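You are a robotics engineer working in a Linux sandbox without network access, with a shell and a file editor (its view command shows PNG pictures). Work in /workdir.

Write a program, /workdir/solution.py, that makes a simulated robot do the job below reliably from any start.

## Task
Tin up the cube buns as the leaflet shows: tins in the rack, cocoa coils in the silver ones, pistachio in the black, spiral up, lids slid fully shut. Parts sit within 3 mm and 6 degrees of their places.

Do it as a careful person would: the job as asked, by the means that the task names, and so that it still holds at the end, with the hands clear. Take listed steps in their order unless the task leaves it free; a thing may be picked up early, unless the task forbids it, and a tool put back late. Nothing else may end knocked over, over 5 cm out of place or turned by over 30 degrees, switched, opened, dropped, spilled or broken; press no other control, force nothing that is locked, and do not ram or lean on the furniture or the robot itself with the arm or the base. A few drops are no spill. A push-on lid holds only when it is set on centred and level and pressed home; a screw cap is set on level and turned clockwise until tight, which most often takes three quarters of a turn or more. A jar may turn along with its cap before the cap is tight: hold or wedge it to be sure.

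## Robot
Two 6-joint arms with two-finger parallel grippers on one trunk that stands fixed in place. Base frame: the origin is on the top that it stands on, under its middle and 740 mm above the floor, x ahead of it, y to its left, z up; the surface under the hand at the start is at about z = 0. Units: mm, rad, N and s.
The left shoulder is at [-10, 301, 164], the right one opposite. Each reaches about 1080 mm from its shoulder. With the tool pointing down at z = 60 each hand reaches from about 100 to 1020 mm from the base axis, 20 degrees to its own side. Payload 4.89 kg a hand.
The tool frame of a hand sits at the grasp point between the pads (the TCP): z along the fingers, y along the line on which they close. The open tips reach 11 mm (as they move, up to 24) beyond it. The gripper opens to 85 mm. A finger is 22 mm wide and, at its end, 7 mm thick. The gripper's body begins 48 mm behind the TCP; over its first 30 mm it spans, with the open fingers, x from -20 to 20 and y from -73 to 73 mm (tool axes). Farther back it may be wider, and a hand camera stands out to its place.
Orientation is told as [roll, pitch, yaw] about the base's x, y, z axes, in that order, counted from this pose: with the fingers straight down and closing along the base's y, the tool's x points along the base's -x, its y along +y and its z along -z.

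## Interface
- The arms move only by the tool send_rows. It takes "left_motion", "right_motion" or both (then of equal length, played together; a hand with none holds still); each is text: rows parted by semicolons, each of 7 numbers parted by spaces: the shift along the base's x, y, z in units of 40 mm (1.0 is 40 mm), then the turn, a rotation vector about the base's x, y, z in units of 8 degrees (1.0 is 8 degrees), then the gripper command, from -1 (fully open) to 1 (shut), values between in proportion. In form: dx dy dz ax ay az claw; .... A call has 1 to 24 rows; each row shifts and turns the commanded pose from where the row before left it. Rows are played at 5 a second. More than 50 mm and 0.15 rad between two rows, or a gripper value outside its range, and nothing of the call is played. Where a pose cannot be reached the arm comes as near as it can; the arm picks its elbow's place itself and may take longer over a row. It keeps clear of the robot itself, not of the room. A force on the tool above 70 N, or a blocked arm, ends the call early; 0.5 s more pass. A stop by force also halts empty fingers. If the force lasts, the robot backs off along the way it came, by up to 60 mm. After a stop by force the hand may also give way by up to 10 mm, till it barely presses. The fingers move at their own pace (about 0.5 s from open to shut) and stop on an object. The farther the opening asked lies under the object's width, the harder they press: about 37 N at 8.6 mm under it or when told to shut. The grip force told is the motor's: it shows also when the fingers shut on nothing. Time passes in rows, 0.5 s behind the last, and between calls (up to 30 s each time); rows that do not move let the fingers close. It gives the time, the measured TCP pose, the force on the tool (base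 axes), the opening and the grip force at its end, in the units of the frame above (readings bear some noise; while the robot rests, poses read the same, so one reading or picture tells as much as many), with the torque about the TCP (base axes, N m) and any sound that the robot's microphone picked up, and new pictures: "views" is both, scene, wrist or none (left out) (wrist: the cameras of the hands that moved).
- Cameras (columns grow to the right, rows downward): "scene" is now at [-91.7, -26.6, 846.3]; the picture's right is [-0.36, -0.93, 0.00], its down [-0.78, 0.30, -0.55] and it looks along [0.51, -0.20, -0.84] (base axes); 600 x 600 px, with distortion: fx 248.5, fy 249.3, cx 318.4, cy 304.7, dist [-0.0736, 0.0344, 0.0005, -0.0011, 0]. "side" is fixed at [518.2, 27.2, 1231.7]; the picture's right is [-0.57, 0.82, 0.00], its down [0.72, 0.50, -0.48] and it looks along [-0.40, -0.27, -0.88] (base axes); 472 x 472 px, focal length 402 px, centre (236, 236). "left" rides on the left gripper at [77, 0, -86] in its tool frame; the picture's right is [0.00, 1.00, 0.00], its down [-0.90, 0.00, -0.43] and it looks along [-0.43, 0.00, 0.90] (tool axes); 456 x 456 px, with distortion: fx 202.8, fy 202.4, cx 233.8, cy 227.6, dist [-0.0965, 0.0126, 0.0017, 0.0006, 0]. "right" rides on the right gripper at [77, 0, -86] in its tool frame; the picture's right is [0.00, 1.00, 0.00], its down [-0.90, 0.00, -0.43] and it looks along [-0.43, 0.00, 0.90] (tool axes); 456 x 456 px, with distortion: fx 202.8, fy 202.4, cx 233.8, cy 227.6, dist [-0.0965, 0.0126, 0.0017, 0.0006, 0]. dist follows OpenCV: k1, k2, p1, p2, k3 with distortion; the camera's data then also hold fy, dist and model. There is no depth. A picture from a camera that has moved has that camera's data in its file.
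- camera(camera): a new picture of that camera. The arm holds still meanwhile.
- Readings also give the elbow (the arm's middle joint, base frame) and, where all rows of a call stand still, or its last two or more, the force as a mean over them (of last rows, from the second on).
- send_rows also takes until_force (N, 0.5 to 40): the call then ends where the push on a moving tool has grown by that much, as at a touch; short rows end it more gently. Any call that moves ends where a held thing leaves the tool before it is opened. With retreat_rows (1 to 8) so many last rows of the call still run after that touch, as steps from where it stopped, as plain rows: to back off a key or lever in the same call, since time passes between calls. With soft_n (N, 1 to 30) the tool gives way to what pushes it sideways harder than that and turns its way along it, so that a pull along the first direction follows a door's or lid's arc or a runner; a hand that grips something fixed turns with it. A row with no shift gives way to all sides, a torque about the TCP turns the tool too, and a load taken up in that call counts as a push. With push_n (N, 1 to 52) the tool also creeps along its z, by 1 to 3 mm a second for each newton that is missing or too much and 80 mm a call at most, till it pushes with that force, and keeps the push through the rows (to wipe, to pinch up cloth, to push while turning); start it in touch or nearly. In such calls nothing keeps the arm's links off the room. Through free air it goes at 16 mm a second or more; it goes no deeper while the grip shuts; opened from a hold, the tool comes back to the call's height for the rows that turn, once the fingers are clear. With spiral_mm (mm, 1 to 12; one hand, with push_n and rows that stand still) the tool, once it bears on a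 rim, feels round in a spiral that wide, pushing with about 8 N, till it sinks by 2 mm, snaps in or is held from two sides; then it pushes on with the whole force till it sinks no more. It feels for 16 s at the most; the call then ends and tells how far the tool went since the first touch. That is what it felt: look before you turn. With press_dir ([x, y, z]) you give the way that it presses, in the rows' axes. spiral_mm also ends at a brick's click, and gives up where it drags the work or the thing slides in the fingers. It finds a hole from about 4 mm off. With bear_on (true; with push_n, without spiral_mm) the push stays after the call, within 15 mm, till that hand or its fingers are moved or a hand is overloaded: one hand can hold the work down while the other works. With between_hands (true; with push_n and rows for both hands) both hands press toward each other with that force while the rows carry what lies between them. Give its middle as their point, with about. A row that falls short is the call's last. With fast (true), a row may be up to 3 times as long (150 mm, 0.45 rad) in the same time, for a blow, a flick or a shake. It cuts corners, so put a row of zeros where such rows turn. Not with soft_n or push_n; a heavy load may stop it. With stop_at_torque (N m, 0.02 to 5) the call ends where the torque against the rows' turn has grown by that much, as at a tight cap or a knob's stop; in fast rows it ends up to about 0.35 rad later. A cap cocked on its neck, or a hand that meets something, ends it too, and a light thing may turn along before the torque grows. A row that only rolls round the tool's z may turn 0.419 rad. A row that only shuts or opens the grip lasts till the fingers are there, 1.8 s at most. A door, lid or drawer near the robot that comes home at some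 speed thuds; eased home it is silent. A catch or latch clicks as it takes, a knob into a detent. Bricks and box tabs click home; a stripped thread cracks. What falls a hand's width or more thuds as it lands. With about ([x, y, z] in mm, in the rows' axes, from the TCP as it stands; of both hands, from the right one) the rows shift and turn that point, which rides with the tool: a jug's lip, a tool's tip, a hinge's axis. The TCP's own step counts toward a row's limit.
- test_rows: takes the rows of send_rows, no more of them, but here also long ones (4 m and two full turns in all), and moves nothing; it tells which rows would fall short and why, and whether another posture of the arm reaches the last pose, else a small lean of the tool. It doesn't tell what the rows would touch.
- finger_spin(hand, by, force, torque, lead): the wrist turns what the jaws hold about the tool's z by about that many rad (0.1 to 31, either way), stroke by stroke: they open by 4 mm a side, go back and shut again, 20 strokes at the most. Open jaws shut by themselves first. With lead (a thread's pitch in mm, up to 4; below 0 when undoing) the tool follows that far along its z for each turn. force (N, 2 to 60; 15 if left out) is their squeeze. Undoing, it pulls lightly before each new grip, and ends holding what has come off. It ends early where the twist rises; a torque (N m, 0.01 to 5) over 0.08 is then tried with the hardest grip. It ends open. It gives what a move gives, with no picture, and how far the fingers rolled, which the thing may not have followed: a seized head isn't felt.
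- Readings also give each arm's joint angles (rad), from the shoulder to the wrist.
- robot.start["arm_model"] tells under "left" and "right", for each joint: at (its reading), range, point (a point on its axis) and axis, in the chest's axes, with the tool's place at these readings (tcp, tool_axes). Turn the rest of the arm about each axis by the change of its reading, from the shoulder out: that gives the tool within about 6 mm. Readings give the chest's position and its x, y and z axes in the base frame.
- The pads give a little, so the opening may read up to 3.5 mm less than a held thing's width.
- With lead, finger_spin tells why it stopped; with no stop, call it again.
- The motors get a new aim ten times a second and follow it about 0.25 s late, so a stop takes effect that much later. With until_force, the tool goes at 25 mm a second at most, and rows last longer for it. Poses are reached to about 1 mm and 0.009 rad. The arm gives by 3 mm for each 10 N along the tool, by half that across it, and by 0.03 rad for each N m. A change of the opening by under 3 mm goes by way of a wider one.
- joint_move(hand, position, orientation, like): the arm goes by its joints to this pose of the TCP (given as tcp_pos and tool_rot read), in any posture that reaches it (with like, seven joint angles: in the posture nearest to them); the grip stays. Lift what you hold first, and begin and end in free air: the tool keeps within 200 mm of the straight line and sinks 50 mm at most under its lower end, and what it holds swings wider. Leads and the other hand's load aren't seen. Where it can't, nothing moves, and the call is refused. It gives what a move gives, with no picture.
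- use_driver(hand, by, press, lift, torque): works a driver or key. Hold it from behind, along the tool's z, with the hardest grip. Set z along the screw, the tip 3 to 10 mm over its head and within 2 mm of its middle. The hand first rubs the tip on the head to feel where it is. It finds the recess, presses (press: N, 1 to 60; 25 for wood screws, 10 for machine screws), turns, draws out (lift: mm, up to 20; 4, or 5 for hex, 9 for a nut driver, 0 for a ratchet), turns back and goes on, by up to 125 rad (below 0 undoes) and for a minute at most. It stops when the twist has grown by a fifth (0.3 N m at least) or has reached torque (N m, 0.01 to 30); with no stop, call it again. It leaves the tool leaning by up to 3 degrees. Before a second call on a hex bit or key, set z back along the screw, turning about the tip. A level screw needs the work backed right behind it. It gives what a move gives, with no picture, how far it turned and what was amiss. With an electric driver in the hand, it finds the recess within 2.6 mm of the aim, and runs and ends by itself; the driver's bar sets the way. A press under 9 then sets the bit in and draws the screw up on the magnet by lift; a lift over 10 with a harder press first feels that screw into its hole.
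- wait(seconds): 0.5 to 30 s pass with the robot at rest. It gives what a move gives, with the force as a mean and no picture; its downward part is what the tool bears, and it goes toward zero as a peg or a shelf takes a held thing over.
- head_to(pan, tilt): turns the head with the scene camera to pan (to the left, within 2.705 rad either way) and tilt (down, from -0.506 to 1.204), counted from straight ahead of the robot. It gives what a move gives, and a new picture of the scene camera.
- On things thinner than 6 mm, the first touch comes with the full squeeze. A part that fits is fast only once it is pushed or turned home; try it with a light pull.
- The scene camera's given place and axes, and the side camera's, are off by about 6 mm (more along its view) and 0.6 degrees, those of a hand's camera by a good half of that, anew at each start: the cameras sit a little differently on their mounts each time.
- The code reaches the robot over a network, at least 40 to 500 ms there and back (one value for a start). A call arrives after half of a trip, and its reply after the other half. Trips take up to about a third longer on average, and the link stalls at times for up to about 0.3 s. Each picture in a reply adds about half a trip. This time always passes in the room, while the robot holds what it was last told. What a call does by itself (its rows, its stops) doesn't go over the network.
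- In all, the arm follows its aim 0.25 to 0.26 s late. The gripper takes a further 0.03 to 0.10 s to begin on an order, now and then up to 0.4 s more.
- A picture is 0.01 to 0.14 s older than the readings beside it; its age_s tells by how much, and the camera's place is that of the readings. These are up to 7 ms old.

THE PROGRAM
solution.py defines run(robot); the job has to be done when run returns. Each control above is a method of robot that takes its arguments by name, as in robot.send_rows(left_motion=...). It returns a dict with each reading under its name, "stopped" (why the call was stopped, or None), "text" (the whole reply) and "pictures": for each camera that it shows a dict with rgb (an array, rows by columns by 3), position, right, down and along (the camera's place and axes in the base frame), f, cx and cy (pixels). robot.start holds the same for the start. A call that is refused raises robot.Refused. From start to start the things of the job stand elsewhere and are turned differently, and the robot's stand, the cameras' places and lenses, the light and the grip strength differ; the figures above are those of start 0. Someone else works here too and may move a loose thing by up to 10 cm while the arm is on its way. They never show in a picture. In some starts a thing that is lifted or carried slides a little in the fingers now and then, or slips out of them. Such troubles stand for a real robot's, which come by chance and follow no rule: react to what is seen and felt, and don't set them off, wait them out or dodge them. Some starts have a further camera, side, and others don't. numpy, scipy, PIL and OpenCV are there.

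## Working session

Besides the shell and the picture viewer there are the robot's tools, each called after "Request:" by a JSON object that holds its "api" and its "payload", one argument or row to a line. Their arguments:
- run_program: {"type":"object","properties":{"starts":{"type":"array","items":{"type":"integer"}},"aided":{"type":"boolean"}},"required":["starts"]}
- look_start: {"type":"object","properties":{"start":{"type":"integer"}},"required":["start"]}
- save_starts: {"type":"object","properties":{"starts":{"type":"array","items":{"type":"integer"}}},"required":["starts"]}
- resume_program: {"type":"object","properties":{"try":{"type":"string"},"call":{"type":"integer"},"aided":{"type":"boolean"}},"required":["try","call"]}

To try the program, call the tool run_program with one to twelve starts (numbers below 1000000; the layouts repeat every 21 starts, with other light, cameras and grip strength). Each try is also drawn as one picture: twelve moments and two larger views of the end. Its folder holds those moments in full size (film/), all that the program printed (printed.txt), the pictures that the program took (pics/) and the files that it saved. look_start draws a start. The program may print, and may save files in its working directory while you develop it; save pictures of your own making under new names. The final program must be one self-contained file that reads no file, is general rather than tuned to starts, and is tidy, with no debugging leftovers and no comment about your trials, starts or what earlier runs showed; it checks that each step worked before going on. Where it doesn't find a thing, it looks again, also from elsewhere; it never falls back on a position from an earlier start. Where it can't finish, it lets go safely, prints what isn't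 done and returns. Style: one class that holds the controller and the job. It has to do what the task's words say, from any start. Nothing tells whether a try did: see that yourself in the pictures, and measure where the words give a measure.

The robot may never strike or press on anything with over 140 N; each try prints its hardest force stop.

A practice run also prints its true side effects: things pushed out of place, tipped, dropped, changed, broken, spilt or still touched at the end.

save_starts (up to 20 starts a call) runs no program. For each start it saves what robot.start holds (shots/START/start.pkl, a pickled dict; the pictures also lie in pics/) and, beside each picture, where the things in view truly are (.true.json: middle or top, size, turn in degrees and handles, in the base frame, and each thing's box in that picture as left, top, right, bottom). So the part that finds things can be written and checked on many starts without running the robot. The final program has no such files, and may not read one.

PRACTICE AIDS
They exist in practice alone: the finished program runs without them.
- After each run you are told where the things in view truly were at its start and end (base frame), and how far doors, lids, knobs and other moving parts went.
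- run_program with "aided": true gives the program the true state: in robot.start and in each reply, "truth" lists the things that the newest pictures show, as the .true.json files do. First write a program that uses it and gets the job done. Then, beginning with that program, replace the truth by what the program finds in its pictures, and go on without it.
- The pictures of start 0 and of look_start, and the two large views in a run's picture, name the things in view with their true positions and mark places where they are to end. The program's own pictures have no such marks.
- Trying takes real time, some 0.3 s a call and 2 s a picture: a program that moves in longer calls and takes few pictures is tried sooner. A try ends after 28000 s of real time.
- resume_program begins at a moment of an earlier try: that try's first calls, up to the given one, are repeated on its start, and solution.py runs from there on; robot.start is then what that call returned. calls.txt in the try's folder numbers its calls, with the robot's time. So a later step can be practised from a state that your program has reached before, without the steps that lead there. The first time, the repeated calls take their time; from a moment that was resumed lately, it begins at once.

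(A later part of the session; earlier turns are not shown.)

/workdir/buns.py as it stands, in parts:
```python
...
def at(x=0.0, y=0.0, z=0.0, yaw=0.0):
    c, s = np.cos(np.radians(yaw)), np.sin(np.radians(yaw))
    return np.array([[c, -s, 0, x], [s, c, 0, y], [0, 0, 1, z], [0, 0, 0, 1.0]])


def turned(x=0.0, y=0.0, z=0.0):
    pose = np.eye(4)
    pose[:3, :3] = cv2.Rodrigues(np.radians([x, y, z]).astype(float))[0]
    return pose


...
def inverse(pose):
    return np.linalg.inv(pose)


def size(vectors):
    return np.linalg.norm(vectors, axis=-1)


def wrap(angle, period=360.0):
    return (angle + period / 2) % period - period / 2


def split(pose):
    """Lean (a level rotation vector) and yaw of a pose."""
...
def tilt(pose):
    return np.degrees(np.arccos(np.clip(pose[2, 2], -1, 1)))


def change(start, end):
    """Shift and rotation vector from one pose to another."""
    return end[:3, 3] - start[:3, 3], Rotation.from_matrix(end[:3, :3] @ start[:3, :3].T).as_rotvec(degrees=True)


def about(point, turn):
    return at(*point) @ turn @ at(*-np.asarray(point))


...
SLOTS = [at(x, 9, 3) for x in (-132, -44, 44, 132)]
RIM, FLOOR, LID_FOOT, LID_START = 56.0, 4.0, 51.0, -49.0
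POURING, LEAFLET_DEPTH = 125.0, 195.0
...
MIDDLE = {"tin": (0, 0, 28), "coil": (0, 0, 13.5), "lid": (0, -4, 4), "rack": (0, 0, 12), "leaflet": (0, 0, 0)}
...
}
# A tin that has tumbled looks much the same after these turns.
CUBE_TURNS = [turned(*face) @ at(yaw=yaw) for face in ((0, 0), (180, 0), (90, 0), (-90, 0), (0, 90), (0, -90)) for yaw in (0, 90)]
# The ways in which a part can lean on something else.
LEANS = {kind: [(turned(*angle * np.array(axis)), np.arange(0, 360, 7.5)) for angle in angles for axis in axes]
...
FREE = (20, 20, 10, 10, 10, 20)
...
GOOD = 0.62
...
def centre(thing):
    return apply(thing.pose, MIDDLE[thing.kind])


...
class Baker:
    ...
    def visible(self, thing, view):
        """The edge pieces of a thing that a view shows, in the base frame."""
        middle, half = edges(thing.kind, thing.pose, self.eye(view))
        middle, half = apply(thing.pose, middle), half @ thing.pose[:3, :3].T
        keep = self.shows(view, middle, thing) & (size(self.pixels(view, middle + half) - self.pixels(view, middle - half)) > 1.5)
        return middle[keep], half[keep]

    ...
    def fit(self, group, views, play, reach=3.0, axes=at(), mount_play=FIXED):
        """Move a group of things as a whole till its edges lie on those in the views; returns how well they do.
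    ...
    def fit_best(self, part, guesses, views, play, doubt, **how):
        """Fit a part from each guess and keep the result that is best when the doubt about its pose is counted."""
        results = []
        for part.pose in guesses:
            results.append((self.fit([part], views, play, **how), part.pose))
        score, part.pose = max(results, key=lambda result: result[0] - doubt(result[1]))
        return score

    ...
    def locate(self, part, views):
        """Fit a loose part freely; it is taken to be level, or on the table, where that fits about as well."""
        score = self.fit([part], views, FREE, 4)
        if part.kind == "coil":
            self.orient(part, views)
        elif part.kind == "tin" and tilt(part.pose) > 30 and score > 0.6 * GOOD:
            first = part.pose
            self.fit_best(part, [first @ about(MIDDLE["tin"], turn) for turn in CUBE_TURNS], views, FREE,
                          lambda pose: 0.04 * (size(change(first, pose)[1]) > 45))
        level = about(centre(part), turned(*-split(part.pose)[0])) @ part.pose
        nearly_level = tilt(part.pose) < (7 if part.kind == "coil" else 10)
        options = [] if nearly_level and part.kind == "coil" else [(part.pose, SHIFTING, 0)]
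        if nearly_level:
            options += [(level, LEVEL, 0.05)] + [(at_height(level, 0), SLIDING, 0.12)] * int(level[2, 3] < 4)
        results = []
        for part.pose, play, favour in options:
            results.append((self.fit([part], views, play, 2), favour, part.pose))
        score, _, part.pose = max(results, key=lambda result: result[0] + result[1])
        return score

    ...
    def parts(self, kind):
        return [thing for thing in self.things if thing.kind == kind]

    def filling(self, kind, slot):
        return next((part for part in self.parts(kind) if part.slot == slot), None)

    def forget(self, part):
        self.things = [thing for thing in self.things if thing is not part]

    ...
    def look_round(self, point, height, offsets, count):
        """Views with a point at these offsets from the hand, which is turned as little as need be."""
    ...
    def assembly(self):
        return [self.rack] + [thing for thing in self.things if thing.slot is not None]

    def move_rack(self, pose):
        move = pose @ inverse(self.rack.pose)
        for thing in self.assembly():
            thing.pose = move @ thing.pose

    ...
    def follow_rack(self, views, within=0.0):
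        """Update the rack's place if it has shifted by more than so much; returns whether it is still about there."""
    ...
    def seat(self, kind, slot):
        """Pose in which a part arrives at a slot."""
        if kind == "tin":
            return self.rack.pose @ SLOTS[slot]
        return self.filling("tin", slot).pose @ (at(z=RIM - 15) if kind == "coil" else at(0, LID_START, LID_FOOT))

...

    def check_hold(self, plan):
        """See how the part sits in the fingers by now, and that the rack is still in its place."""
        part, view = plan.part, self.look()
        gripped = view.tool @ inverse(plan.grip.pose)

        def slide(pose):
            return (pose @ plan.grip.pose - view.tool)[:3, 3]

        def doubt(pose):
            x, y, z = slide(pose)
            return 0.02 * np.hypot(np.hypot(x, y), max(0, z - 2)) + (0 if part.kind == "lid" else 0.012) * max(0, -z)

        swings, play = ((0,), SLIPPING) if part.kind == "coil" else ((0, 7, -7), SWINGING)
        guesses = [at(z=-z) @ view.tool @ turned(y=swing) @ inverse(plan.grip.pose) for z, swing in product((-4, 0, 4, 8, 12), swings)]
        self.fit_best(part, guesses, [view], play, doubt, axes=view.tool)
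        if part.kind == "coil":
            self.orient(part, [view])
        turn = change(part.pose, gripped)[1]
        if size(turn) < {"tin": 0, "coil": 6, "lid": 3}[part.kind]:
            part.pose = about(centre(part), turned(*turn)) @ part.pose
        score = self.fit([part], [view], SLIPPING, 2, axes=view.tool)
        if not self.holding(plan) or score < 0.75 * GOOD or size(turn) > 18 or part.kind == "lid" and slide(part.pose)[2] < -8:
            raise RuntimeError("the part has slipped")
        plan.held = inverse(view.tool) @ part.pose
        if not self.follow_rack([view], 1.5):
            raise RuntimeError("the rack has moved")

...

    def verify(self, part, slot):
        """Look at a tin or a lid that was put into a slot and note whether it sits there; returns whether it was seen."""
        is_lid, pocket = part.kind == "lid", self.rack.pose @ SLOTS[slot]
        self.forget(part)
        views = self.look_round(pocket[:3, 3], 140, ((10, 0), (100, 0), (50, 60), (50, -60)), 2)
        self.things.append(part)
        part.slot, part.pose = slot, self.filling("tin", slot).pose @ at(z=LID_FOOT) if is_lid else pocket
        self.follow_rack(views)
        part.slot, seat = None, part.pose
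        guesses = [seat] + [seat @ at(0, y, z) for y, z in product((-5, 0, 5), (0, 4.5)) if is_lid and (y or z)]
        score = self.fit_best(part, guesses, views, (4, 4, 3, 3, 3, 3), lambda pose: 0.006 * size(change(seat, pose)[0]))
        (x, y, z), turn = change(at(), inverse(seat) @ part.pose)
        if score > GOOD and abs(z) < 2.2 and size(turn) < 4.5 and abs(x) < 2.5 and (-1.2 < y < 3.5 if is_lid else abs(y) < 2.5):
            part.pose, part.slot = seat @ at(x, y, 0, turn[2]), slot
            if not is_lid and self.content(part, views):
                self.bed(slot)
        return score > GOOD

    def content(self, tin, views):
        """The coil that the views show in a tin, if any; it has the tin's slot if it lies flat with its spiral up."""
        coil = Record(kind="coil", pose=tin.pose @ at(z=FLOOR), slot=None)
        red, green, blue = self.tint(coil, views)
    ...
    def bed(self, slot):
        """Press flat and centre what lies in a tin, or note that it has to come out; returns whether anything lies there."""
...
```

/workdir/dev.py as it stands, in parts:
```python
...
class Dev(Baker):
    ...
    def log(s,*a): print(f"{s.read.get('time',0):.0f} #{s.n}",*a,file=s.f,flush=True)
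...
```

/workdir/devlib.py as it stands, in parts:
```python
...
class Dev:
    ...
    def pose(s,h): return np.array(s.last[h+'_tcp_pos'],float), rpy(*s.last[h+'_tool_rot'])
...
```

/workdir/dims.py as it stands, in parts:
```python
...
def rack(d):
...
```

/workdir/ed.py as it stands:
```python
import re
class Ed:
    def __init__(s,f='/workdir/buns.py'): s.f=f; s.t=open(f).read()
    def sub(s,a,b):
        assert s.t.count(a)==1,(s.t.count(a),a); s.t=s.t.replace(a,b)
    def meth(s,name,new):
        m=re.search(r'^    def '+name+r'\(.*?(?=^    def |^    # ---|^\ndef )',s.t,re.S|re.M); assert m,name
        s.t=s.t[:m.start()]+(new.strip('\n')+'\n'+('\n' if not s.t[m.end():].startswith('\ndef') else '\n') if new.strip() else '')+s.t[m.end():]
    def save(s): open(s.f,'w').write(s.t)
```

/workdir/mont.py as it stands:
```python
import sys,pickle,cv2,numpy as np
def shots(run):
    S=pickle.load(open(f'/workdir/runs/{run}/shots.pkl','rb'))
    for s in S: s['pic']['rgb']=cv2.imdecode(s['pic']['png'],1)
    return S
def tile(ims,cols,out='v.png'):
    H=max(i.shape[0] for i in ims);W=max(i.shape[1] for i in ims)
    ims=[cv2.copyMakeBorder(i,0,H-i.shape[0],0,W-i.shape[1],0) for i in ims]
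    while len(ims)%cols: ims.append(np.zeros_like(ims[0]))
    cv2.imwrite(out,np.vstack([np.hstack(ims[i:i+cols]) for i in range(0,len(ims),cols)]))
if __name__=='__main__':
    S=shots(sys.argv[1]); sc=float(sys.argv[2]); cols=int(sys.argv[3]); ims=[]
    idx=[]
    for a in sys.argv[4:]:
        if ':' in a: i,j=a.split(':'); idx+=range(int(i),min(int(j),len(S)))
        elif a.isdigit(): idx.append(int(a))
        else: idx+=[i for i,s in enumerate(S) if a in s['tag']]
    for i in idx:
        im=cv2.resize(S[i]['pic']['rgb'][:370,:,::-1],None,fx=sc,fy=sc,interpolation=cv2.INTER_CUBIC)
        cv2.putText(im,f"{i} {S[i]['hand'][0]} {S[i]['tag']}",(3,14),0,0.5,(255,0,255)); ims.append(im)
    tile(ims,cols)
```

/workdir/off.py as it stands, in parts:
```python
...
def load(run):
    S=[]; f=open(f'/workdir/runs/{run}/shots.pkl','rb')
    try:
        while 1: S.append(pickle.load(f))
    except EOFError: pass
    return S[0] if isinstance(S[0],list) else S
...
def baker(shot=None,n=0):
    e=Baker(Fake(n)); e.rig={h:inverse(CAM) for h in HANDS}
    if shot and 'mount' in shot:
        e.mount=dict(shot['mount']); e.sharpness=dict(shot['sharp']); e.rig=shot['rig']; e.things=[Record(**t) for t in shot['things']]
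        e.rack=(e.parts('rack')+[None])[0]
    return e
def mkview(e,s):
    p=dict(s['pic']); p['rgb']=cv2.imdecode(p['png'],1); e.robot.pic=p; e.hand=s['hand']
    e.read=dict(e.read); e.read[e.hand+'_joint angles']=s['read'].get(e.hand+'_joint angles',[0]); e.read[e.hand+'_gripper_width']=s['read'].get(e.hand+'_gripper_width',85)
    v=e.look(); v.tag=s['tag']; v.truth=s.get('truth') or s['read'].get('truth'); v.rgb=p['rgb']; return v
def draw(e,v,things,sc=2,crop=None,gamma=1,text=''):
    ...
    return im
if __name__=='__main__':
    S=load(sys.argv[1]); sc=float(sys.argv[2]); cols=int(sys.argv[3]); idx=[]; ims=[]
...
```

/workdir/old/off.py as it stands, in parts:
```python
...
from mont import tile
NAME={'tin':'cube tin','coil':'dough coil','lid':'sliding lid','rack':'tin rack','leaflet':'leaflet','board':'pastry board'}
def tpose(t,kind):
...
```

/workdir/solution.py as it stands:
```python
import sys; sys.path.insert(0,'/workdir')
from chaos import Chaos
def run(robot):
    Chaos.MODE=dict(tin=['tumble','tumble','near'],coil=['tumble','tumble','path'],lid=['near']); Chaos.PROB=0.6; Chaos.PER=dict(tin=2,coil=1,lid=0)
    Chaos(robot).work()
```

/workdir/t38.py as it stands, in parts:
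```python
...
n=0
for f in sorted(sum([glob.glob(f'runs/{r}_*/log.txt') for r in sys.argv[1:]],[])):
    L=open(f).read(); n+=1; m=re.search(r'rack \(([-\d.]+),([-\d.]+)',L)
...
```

View /workdir/v.png

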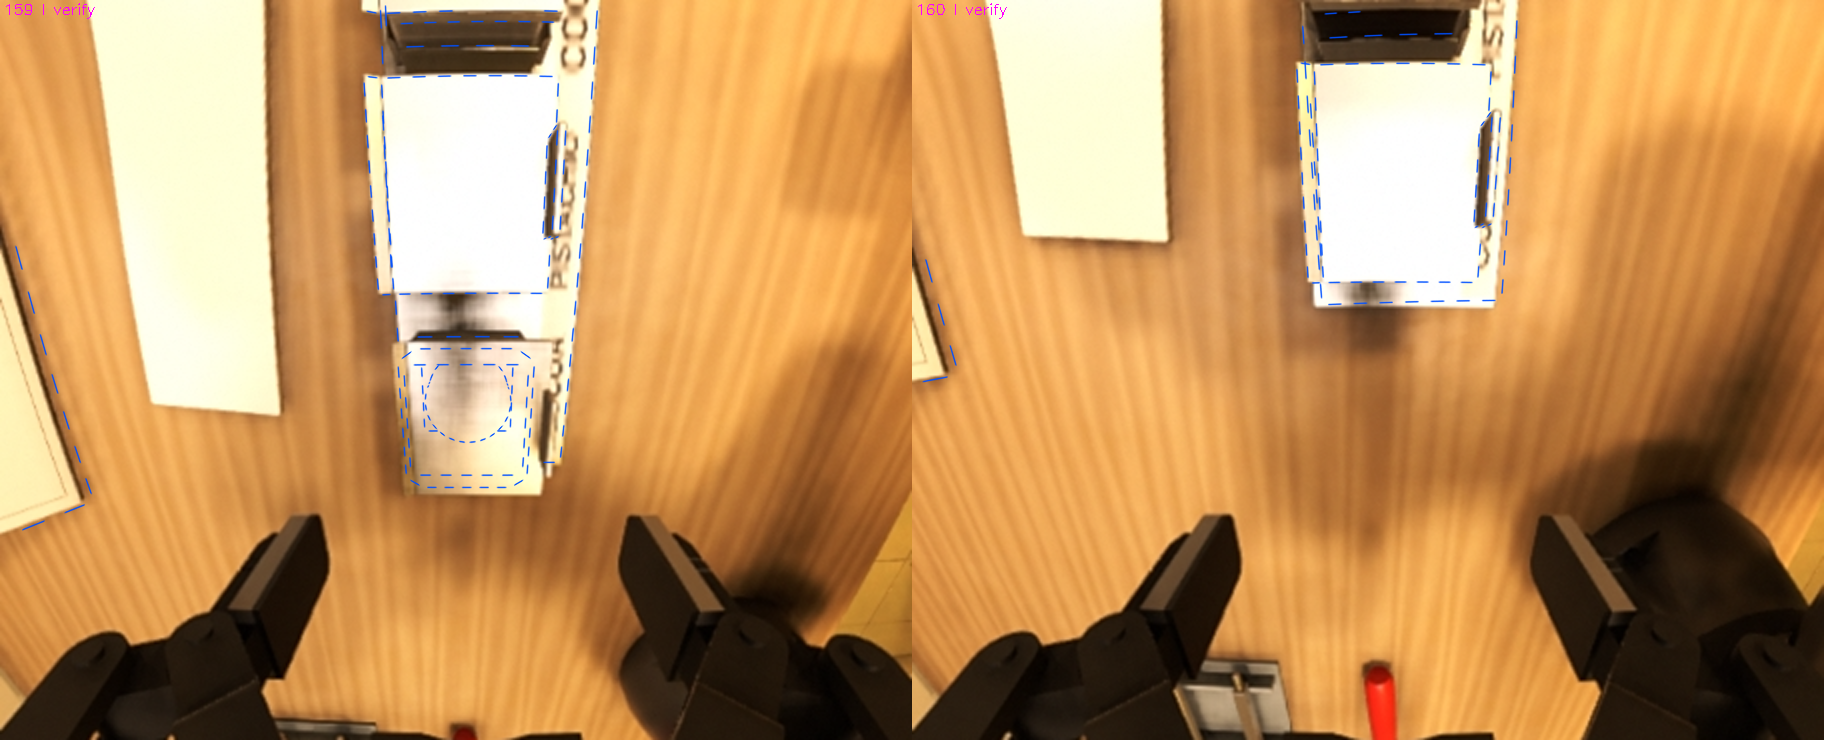

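```bash
cd /workdir && cat > t60.py <<'E'
from off import *
import re
out=[]
for run in sorted(glob.glob('runs/02[2-9]_*')+glob.glob('runs/03*_*')):
    try: S=load(run[5:]); L=open(run+'/log.txt').read()
    except Exception: continue
    for m in re.finditer(r'#(\d+)   (verify|VERIFY FAILED) lid (\w+) q(\S+) \[(.*?)\] \[(.*?)\] rack q(\S+)',L):
        n=int(m.group(1)); g=[s for s in S[n-2:n] if s['tag']=='verify']
        h=next((s for s in S[n-1::-1] if s['tag']=='check_hold'))
        if not g or not g[-1]['truth']: continue
        before=L[:m.start()].split('hold q')[-1]; plan=re.findall(r'PLAN lid .*-> (\d)',L[:m.start()])[-1]
        stops=re.findall(r"stop \['carry_out', 'insert_lid'\].*?\[([-\d. ]+)\] F \[(.*?)\]",before)
        out.append(dict(run=run[5:],n=n,ok=m.group(2)=='verify',est=np.array(m.group(5).split(),float),rq=float(m.group(7)),slot=int(plan),g=g,h=h,stops=stops,nxt=[s['truth'] for s in S[n:]]))
print(len(out))
R=[]
for o in out:
    T=sum([s['truth'] for s in o['g']],[]); rack=[t for t in T if 'rack' in t['name']]; e=baker(o['g'][-1]); tin=e.filling('tin',o['slot'])
    lids=[t for t in T if 'lid' in t['name'] and size(np.subtract(t['centre'],tin.pose[:3,3])[:2])<30]
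    tins=[t for t in T+sum(o['nxt'][:2],[]) if 'cube tin' in t['name'] and size(np.subtract(t['centre'],tin.pose[:3,3])[:2])<30]
    if not lids: continue
    o['lid']=lids[0]; o['rack']=rack[0] if rack else None
    o['d']=(np.subtract(lids[0]['centre'],tins[0]['centre'])@tin.pose[:3,1]) if tins else np.nan
    o['dr']=(np.subtract(lids[0]['centre'],rack[0]['centre'])@e.rack.pose[:3,1]) if rack else np.nan
    R.append(o); o.pop('nxt')
d=np.array([(o['d'],o['dr'],o['est'][1],o['rq'],len(o['stops']),o['ok']) for o in R])
for k,name in enumerate(('lid-tin','lid-rack','est y','rack q')): print(name,np.nanpercentile(d[:,k],[0,1,5,25,50,75,95,100]),np.isfinite(d[:,k]).sum())
for o in sorted(R,key=lambda o:o['dr'] if np.isfinite(o['dr']) else 99)[:14]: print(o['run'],o['n'],o['ok'],o['slot'],'d %.1f dr %.1f'%(o['d'],o['dr']),o['est'],o['rq'],o['stops'],o['lid']['tilt'],o['lid']['centre'][2])
pickle.dump(R,open('lidver.pkl','wb'))
E
python t60.py
```

```text
252
lid-tin [-3.01 -0.05  0.01  1.    1.    1.    1.02  2.  ] 251
lid-rack [ 6.85  9.35  9.92 10.64 10.98 11.31 11.98 13.01] 252
est y [-2.8  -0.15 -0.    0.2   0.4   0.7   1.8   2.5 ] 252
rack q [0.49 0.56 0.59 0.66 0.71 0.77 0.82 0.87] 252
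031_start162 161 True 0 d nan dr 6.8 [-0.  -0.1 51. ] 0.49 [('230.2 181.8  86.7', '-0.2 -0.2 -0.1')] 0 67.0
025_start101 87 False 3 d -3.0 dr 7.1 [-1.8 -2.8 52.6] 0.67 [(' 244.6 -112.9   89.9', ' 0.6  0.2 -0.1')] 0 67.0
026_start114 106 True 1 d 1.0 dr 9.3 [ 0.  0. 51.] 0.79 [] 0 67.0
026_start134 85 True 1 d 0.0 dr 9.4 [ 0.2  0.7 51. ] 0.82 [] 0 67.0
023_start67 86 True 1 d 1.0 dr 9.4 [-0.5  0.4 51. ] 0.71 [] 0 67.0
029_start143 192 True 2 d -0.0 dr 9.5 [ 0.2 -0.5 51. ] 0.67 [('250.2 -23.9  87.7', '-0.1  0.4  0.1')] 0 67.0
023_start63 108 True 2 d 0.9 dr 9.6 [ 1. -0. 51.] 0.64 [] 0 67.0
027_start85 109 True 1 d 1.0 dr 9.6 [-0.1  1.5 51. ] 0.73 [] 0 67.0
023_start65 82 True 1 d 1.0 dr 9.7 [-0.5  0.7 51. ] 0.64 [(' 236.5 -115.1   86.7', '-1.1 -1.   0.9')] 0 67.0
025_start109 90 True 1 d 1.0 dr 9.7 [-0.2  0.2 51. ] 0.75 [] 0 67.0
026_start134 90 True 2 d -0.1 dr 9.7 [ 0.6  1.  51. ] 0.68 [] 0 67.0
026_start117 82 True 1 d -0.0 dr 9.8 [-0.   0.3 51. ] 0.68 [('229.2 -97.9  88.4', '-0.1  0.  -0.1')] 0 67.0
030_start170 172 True 1 d 1.0 dr 9.9 [-0.9  2.3 51. ] 0.67 [] 0 67.0
031_start162 151 True 2 d 1.0 dr 9.9 [ 0.   0.3 51. ] 0.82 [('235.1   4.7  89.2', '-2.6 -0.2 -0.7')] 0 67.0
```

```bash
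cd /workdir && cat > t61.py <<'E'
from off import *
from multiprocessing import Pool
cv2.setNumThreads(1)
R=pickle.load(open('lidver.pkl','rb'))
def f(i):
    o=R[i]; out=[]
    for variant in 'AB':
        e=baker(o['g'][-1]); V=[mkview(e,s) for s in o['g']]; tin=e.filling('tin',o['slot']); pre=tin.pose@at(z=LID_FOOT)
        part=Record(kind='lid',pose=pre,slot=o['slot'] if variant=='A' else None,sort=None); e.things.append(part)
        n=sum(len(e.visible(t,v)[0]) for t in e.assembly() for v in V)
        b=e.rack.pose; q=e.fit(e.assembly(),V,(3,3,0,0,0,1),4)
        if q<0.45: e.move_rack(b)
        part.slot=None; seat=tin.pose@at(z=LID_FOOT)
        guesses=[seat]+[seat@at(0,y,z) for y,z in product((-5,0,5),(0,4.5)) if y or z]
        s=e.fit_best(part,guesses,V,(4,4,3,3,3,3),lambda pose:0.006*size(change(seat,pose)[0]))
        out+=[(inverse(seat)@part.pose)[1,3],(inverse(seat)@part.pose)[0,3],q,n]
    return out+[(inverse(pre)@part.pose)[1,3],o['d'],o['dr']]
if __name__=='__main__':
    with Pool(2) as p: O=np.array(p.map(f,range(len(R))))
    np.save('lv.npy',O); good=O[:,-1]>8.5
    for k,name in enumerate('yA xA qA nA yB xB qB nB ypre'.split()): print(name,np.percentile(O[good,k],[0,1,5,25,50,75,95,99,100]),'bad:',O[~good,k])
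    for i in np.argsort(O[:,4])[:8]: print(R[i]['run'],R[i]['n'],R[i]['slot'],O[i])
    for i in np.argsort(-abs(O[:,5]))[:4]: print(R[i]['run'],R[i]['n'],R[i]['slot'],O[i])
E
timeout 570 python t61.py
```

```text
yA [-0.48 -0.08  0.01  0.21  0.35  0.69  1.82  2.37  2.52] bad: [-2.83 -0.12]
xA [-1.83 -1.51 -0.94 -0.35 -0.03  0.36  0.95  1.6   2.27] bad: [-1.79 -0.05]
qA [0.   0.27 0.58 0.66 0.71 0.77 0.81 0.85 0.87] bad: [0.67 0.49]
nA [  0.    91.63 233.45 312.   451.   536.75 614.   651.1  677.  ] bad: [425. 271.]
yB [-0.84 -0.09  0.18  0.85  1.11  1.5   2.01  2.45  2.65] bad: [-3.58 -2.88]
xB [-1.96 -1.72 -1.07 -0.47 -0.01  0.57  1.27  1.97  2.23] bad: [-1.85 -0.02]
qB [0.   0.28 0.64 0.74 0.8  0.88 0.95 1.   1.04] bad: [0.84 0.7 ]
nB [  0.    39.69 127.45 193.   334.   417.75 490.55 543.16 559.  ] bad: [297. 152.]
ypre [-1.08 -0.36 -0.06  0.5   1.01  1.6   2.2   2.52  2.62] bad: [-3.02 -3.48]
025_start101 87 3 [ -2.83  -1.79   0.67 425.    -3.58  -1.85   0.84 297.    -3.02  -3.01   7.1 ]
031_start162 161 0 [ -0.12  -0.05   0.49 271.    -2.88  -0.02   0.7  152.    -3.48    nan   6.85]
029_start143 192 2 [ -0.48   0.2    0.67 450.    -0.84   0.22   0.69 330.     0.12  -0.01   9.51]
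025_start100 80 1 [ -0.21  -0.63   0.71 465.    -0.3   -0.81   0.69 346.     0.38   1.01  10.54]
023_start73 166 2 [ -0.09   0.75   0.57 597.    -0.11   1.1    0.58 485.     0.12   1.    11.25]
030_start163 151 1 [ -0.08  -0.12   0.77 457.    -0.06  -0.15   0.75 338.     0.52   1.    10.71]
026_start112 92 1 [ -0.07   0.22   0.79 430.    -0.06   0.39   0.75 311.     0.12   1.    10.38]
026_start114 106 1 [  0.02   0.03   0.79 564.    -0.01   0.08   0.74 444.     0.64   1.     9.34]
026_start116 75 3 [  0.08   2.27   0.67 312.     1.88   2.23   0.88 192.     2.3    1.    10.92]
026_start126 92 3 [  0.24   1.75   0.62 512.     1.02   2.18   0.7  393.     1.29   0.98  11.59]
024_start95 239 3 [  0.17   0.42   0.66 232.     1.39   2.01   0.85 112.     1.15   1.    10.61]
029_start166 158 1 [  1.73  -1.83   0.68 583.     1.77  -1.96   0.8  464.     1.95   1.    11.17]
```

```bash
cd /workdir && python - <<'E'
from ed import *
e=Ed()
e.meth('verify','''
    def verify(self, part, slot):
        """Look at a tin or a lid that was put into a slot and note whether it sits there; returns whether it was seen."""
        is_lid = part.kind == "lid"
        holder, place = (self.filling("tin", slot), at(0, LID_SHUT, LID_FOOT)) if is_lid else (self.rack, SLOTS[slot])
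        self.forget(part)
        expected = part.pose = holder.pose @ place
        views = self.look_round(expected[:3, 3], 140, ((10, 0), (100, 0), (50, 60), (50, -60)), 2)
        self.things.append(part)
        self.follow_rack(views)
        seat = holder.pose @ place
        guesses = [seat] + [seat @ at(0, y, z) for y, z in product((-5, 0, 5), (0, 4.5)) if is_lid and (y or z)]
        score = self.fit_best(part, guesses, views, (4, 4, 3, 3, 3, 3), lambda pose: 0.006 * size(change(seat, pose)[0]))
        (x, y, z), turn = change(at(), inverse(seat) @ part.pose)
        ajar = is_lid and min(y, (inverse(expected) @ part.pose)[1, 3]) < -2.1
        if score > GOOD and abs(z) < 2.2 and size(turn) < 4.5 and max(abs(x), abs(y)) < 2.7 and not ajar:
            part.pose, part.slot = seat @ at(x, y, 0, turn[2]), slot
            if not is_lid and self.content(part, views):
                self.bed(slot)
        return score > GOOD
''')
e.sub('RIM, FLOOR, LID_FOOT, LID_START = 56.0, 4.0, 51.0, -49.0','RIM, FLOOR, LID_FOOT, LID_START, LID_SHUT = 56.0, 4.0, 51.0, -49.0, 1.0')
e.save()
E
cat > t62.py <<'E'
from off import *
R=pickle.load(open('lidver.pkl','rb')); O=np.load('lv.npy')
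I=np.argsort(O[:,6])[:6]
for i in I: print(R[i]['run'],R[i]['n'],R[i]['slot'],len(R[i]['g']),O[i],R[i]['rq'])
ims=[]
for i in I[:3]:
    e=baker(R[i]['g'][-1]); ims+=[draw(e,mkview(e,s),e.things,1.3) for s in R[i]['g']]
tile(ims,3)
E
python t62.py
```

```text
023_start71 84 2 2 [ 0.    0.    0.    0.    0.    0.    0.    0.    0.    0.92 10.97] 0.61
026_start113 93 2 2 [ 0.    0.    0.    0.    0.    0.    0.    0.    0.    1.   10.64] 0.65
026_start134 90 2 2 [-0.    0.    0.    0.   -0.    0.    0.    0.   -0.   -0.07  9.75] 0.68
023_start73 166 2 2 [ -0.09   0.75   0.57 597.    -0.11   1.1    0.58 485.     0.12   1.    11.25] 0.57
025_start100 90 2 2 [  0.38   0.7    0.61 590.     0.67   0.84   0.59 471.     0.71   1.    11.18] 0.61
029_start163 332 2 2 [  0.44   1.35   0.54 567.     2.02   1.56   0.59 440.     0.75   1.    12.08] 0.54
```

```bash
cd /workdir && for f in runs/02[3-7]_*/log.txt runs/029*/log.txt runs/03*/log.txt; do grep -B3 "did not close" $f | grep -v "^--" | awk -v r=${f:5:13} '/PLAN/{p=$4" "$5" "$6" "$7" "$10" "$12" w"$14} /inspect/{i=$0} /did not close/{sub(/.*inspect/,"",i); print r,p,"|",i}'; done | cut -c1-210; grep -c "did not close" runs/028*/printed.txt; grep -h "Trouble" runs/028*/printed.txt | sort | uniq -c
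```

```text
025_start102/ coil (444.0,-259.9,0.0 y-0 t0) left 0/0 w42 |  0.71 0.62 (443.9,-260.0,0.0 y-1 t0) [-0.1 -0.1  0. ] ERR[-0.1 -1.  -0.3] tilt0
025_start107/ lid (270.4,-556.4,0.0 y-84 t0) right 15/15 w3 |  0.93 0.87 (270.9,-556.7,0.0 y-84 t0) [ 0.5 -0.3  0. ] ERR[ 0.9 -0.7 -0.3] tilt0
025_start109/ tin (427.3,230.8,0.0 y102 t0) right 0/0 w56 |  0.82 0.80 (426.5,231.1,0.0 y102 t0) [-0.8  0.2  0. ] ERR[-0.5  0.1  0. ] tilt0
026_start112/ tin (91.7,287.6,0.0 y50 t0) right 0/0 w2 |  1.02 0.94 (91.0,287.3,0.0 y49 t0) [-0.6 -0.4  0. ] ERR[-1.   0.3  0. ] tilt0
026_start114/ coil (103.9,71.2,0.0 y-0 t0) right 15/15 w42 |  0.71 0.71 (104.2,70.9,0.0 y0 t0) [ 0.3 -0.3  0. ] ERR[ 0.2 -0.1 -0.3] tilt0
026_start119/ lid (334.4,-329.8,0.0 y112 t0) right 0/0 w3 |  0.87 0.82 (334.1,-329.9,0.0 y112 t0) [-0.2 -0.1  0. ] ERR[ 0.1 -0.9 -0.3] tilt0
026_start120/ lid (372.7,-292.3,0.0 y-64 t0) right 0/0 w3 |  0.69 0.68 (370.8,-292.5,0.0 y-65 t0) [-1.9 -0.2  0. ] ERR[ 1.8  0.5 -0.3] tilt0
026_start121/ lid (351.9,-245.1,0.0 y-105 t0) right 0/0 w3 |  0.87 0.81 (352.5,-244.3,0.0 y-105 t0) [0.5 0.8 0. ] ERR[-0.5 -0.3 -0.3] tilt0
027_start141/ lid (219.0,-323.7,0.0 y17 t0) left 0/0 w3 |  0.94 0.92 (218.9,-323.6,0.0 y17 t0) [-0.   0.2  0. ] ERR[-0.1  0.4 -0.3] tilt0
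027_start142/ lid (401.6,596.8,39.0 y89 t174) y-60 left w42/63 |  0.73 0.74 (399.9,597.8,35.6 y114 t177) [-1.7  1.  -3.3] ERR[125.3 420.7 -44. ] tilt0
027_start85/l lid (131.7,-57.2,0.0 y-57 t0) right 0/0 w3 |  0.76 0.77 (131.8,-56.5,0.0 y-57 t0) [0.  0.7 0. ] ERR[ 3.8  3.5 -0.3] tilt0
027_start85/l lid (404.4,572.2,0.0 y93 t0) left 0/0 w3 |  0.70 0.69 (402.8,572.8,0.0 y90 t0) [-1.6  0.6  0. ] ERR[139.8 387.8 -54.3] tilt0
027_start85/l lid (405.0,572.1,0.0 y92 t0) left 15/15 w3 |  0.70 0.67 (403.7,573.8,0.0 y90 t0) [-1.3  1.7  0. ] ERR[140.7 388.8 -54.3] tilt0
027_start85/l lid (402.9,601.1,22.8 y-95 t158) y119 left w32/74 |  0.69 0.65 (400.5,601.0,19.8 y-68 t152) [-2.3 -0.1 -3. ] ERR[143.4 416.9 -58.4] tilt0
027_start85/l lid (401.1,580.4,0.0 y90 t0) left 0/0 w3 |  0.75 0.80 (400.3,582.6,0.0 y88 t0) [-0.8  2.2  0. ] ERR[137.3 397.6 -54.3] tilt0
027_start85/l lid (400.1,580.9,0.0 y90 t0) left 30/30 w3 |  0.79 0.70 (398.7,585.2,-3.7 y88 t0) [-1.3  4.3 -3.7] ERR[135.7 400.2 -58. ] tilt0
027_start88/l coil (115.8,-21.9,0.0 y0 t0) right 15/15 w42 |  0.72 0.63 (116.2,-21.8,0.0 y1 t0) [0.4 0.  0. ] ERR[ 0.2  0.2 -0.3] tilt0
029_start141/ coil (414.4,197.0,6.2 y-1 t14) right 14/0 w42 |  0.95 0.86 (414.3,196.9,5.4 y-1 t17) [-0.2 -0.1 -0.8] ERR[ 0.5  0.  -0.6] tilt19
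029_start162/ lid (372.7,-292.3,0.0 y-64 t0) left 0/0 w3 |  0.73 0.76 (373.1,-292.0,0.0 y-64 t0) [0.4 0.3 0. ] ERR[ 4.1  1.  -0.3] tilt0
029_start163/ tin (472.8,236.7,0.0 y155 t0) right 0/0 w56 |  0.93 0.92 (473.4,236.5,0.0 y155 t0) [ 0.6 -0.1  0. ] ERR[ 0.4 -0.5  0. ] tilt0
029_start163/ lid (368.1,-66.6,18.6 y-54 t175) y-24 right w5/5 |  0.64 0.79 (367.3,-66.6,19.7 y-179 t164) [-0.8 -0.   1. ] ERR[ 26.7 -47.6 -11.6] tilt5
029_start166/ tin (39.2,135.5,0.0 y127 t0) right 30/30 w56 |  0.78 0.64 (38.8,135.9,0.0 y126 t0) [-0.3  0.4  0. ] ERR[-0.2  0.9 -0. ] tilt0
029_start85/l coil (427.6,118.7,5.7 y0 t16) right 16/0 w42 |  0.93 0.89 (428.8,118.6,5.0 y-2 t13) [ 1.2 -0.1 -0.7] ERR[ 0.9 -0.1  0.3] tilt14
029_start85/l lid (131.8,-56.9,0.0 y-57 t0) right 0/0 w3 |  0.69 0.66 (131.9,-56.8,0.0 y-57 t0) [0.1 0.1 0. ] ERR[ 3.9  3.2 -0.3] tilt0
030_start162/ tin (413.2,269.4,27.3 y-119 t86) y151 right w19/53 |  0.69 0.60 (414.0,268.7,27.4 y-116 t86) [ 0.8 -0.6  0. ] ERR[-0.1 -0.5 -0.8] tilt86
030_start163/ tin (199.5,198.1,30.4 y65 t90) y155 right w30/45 |  0.63 0.62 (198.8,198.3,28.8 y65 t90) [-0.7  0.2 -1.5] ERR[-0.4 -0.6  0.7] tilt90
030_start167/ tin (529.8,110.8,0.0 y26 t0) right 0/0 w56 |  0.94 0.92 (530.3,110.8,0.0 y27 t0) [0.5 0.  0. ] ERR[-0.7 -0.2  0. ] tilt0
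030_start167/ tin (257.3,-313.8,38.3 y135 t58) y-135 left w31/48 |  0.71 0.72 (258.0,-313.5,36.5 y135 t57) [ 0.8  0.4 -1.9] ERR[-0.4 -0.1  0.5] tilt57
030_start85/l tin (423.5,360.1,0.0 y118 t0) right 0/0 w56 |  0.96 0.89 (423.8,360.0,0.0 y118 t0) [ 0.4 -0.1  0. ] ERR[-0.2 -0.  -0. ] tilt0
031_start162/ tin (355.1,357.4,29.1 y-5 t91) y-5 right w31/45 |  0.59 0.50 (355.3,357.5,28.9 y-4 t90) [ 0.2  0.2 -0.2] ERR[0.2 0.6 0.8] tilt90
031_start162/ lid (372.7,-292.4,0.0 y-64 t0) left 0/0 w3 |  0.79 0.75 (373.0,-291.9,0.0 y-64 t0) [0.3 0.5 0. ] ERR[ 4.   1.1 -0.3] tilt0
031_start168/ tin (138.9,163.1,0.0 y101 t0) right 0/0 w56 |  0.88 0.82 (138.8,163.4,1.2 y101 t0) [-0.2  0.3  1.2] ERR[-0.2 -0.6  1.2] tilt0
runs/028_start150/printed.txt:0
runs/028_start151/printed.txt:0
runs/028_start152/printed.txt:0
runs/028_start153/printed.txt:1
runs/028_start154/printed.txt:0
runs/028_start155/printed.txt:0
runs/028_start156/printed.txt:1
runs/028_start157/printed.txt:0
runs/028_start158/printed.txt:1
runs/028_start159/printed.txt:0
runs/028_start160/printed.txt:0
runs/028_start161/printed.txt:1
      1 Trouble with a lid: the fingers did not close on the part
      1 Trouble with a lid: the held thing left the tool
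      3 Trouble with a lid: the lid does not slide on
      3 Trouble with a tin: the fingers did not close on the part
      3 Trouble with a tin: the held thing left the tool
      1 Trouble with a tin: the part has slipped
      1 Trouble with a tin: the tin does not go into its pocket
```

```bash
cd /workdir && cat > t63.py <<'E'
from off import *
from multiprocessing import Pool
import re
cv2.setNumThreads(1)
def f(run):
    out=[]
    S=load(run); L=open(f'runs/{run}/log.txt').read()
    for m in re.finditer(r'PLAN lid \((\S+?),(\S+?),\S+ y\S+ t0\) -> \d.*\n\d+ #(\d+)   inspect',L):
        n=int(m.group(3)); g=[s for s in S[n-2:n] if s['tag']=='inspect']; e=baker(g[-1]); xy=np.array([float(m.group(1)),float(m.group(2))])
        p=min(e.parts('lid'),key=lambda t:size(t.pose[:2,3]-xy)); V=[mkview(e,s) for s in g]
        T=[t for t in g[-1]['truth'] if 'sliding' in t['name'] and size(np.subtract(t['centre'],centre(p))[:2])<15]
        if not T: continue
        first=p.pose; wrong=abs(wrap(split(first)[1]-T[0]['yaw']))>30; q=[]
        for yaw in (0,180):
            p.pose=first@about((0,-2,0),at(yaw=yaw)); q.append(e.fit([p],V,FREE,4))
        out.append((run,n,wrong,q[int(wrong)],q[1-int(wrong)]))
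    return out
if __name__=='__main__':
    with Pool(2) as p: O=sum(p.map(f,[r[5:] for r in sorted(glob.glob('runs/02[5-79]_*')+glob.glob('runs/03*'))]),[])
    d=np.array([o[3]-o[4] for o in O]); print(len(O),np.percentile(d,[0,1,5,25,50,100]))
    for o in O:
        if o[2] or o[3]-o[4]<0.06: print(o[0],o[1],o[2],round(o[3],2),round(o[4],2))
E
timeout 570 python t63.py
```

```text
275 [-0.06  0.01  0.07  0.19  0.27  0.6 ]
025_start100 87 False 0.82 0.78
025_start109 97 False 0.84 0.79
025_start110 82 False 0.76 0.75
025_start111 115 False 0.71 0.67
026_start119 100 False 0.89 0.83
026_start120 72 True 0.92 0.69
026_start121 93 False 0.76 0.71
027_start140 122 False 0.82 0.79
027_start85 89 True 0.99 0.69
027_start88 146 False 0.84 0.9
029_start142 109 False 0.75 0.74
029_start143 211 False 0.62 0.61
029_start162 281 True 0.97 0.72
029_start85 163 True 0.96 0.68
030_start163 158 False 0.72 0.71
030_start170 169 False 0.73 0.71
031_start162 142 True 0.96 0.68
031_start170 117 False 0.72 0.7
```

```bash
cd /workdir && python - <<'E'
from ed import *
e=Ed()
s=e.t
a=s.index('# A tin that has tumbled looks'); b=s.index('# The ways in which a part can lean')
e.sub(s[a:b],'''# A lid, or a tin that has tumbled, looks much the same after these turns.
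LOOK_ALIKES = {
    "tin": [about(MIDDLE["tin"], turned(*face) @ at(yaw=yaw))
            for face in ((0, 0), (180, 0), (90, 0), (-90, 0), (0, 90), (0, -90)) for yaw in (0, 90)],
    "lid": [at(), at(y=-4, yaw=180)],
}
''')
e.sub('''        elif part.kind == "tin" and tilt(part.pose) > 30 and score > 0.6 * GOOD:
            first = part.pose
            self.fit_best(part, [first @ about(MIDDLE["tin"], turn) for turn in CUBE_TURNS], views, FREE,
                          lambda pose: 0.04 * (size(change(first, pose)[1]) > 45))
''','''        elif score > 0.6 * GOOD and (part.kind == "lid" or tilt(part.pose) > 30):
            first, margin = part.pose, 0.1 if part.kind == "lid" else 0.04
            self.fit_best(part, [first @ turn for turn in LOOK_ALIKES[part.kind]], views, FREE,
                          lambda pose: margin * (size(change(first, pose)[1]) > 45))
''')
e.save()
E
python -c "import buns" && printf "import sys; sys.path.insert(0,'/workdir')\nfrom dev import run\n" > solution.py
```

```text
(no output)
```

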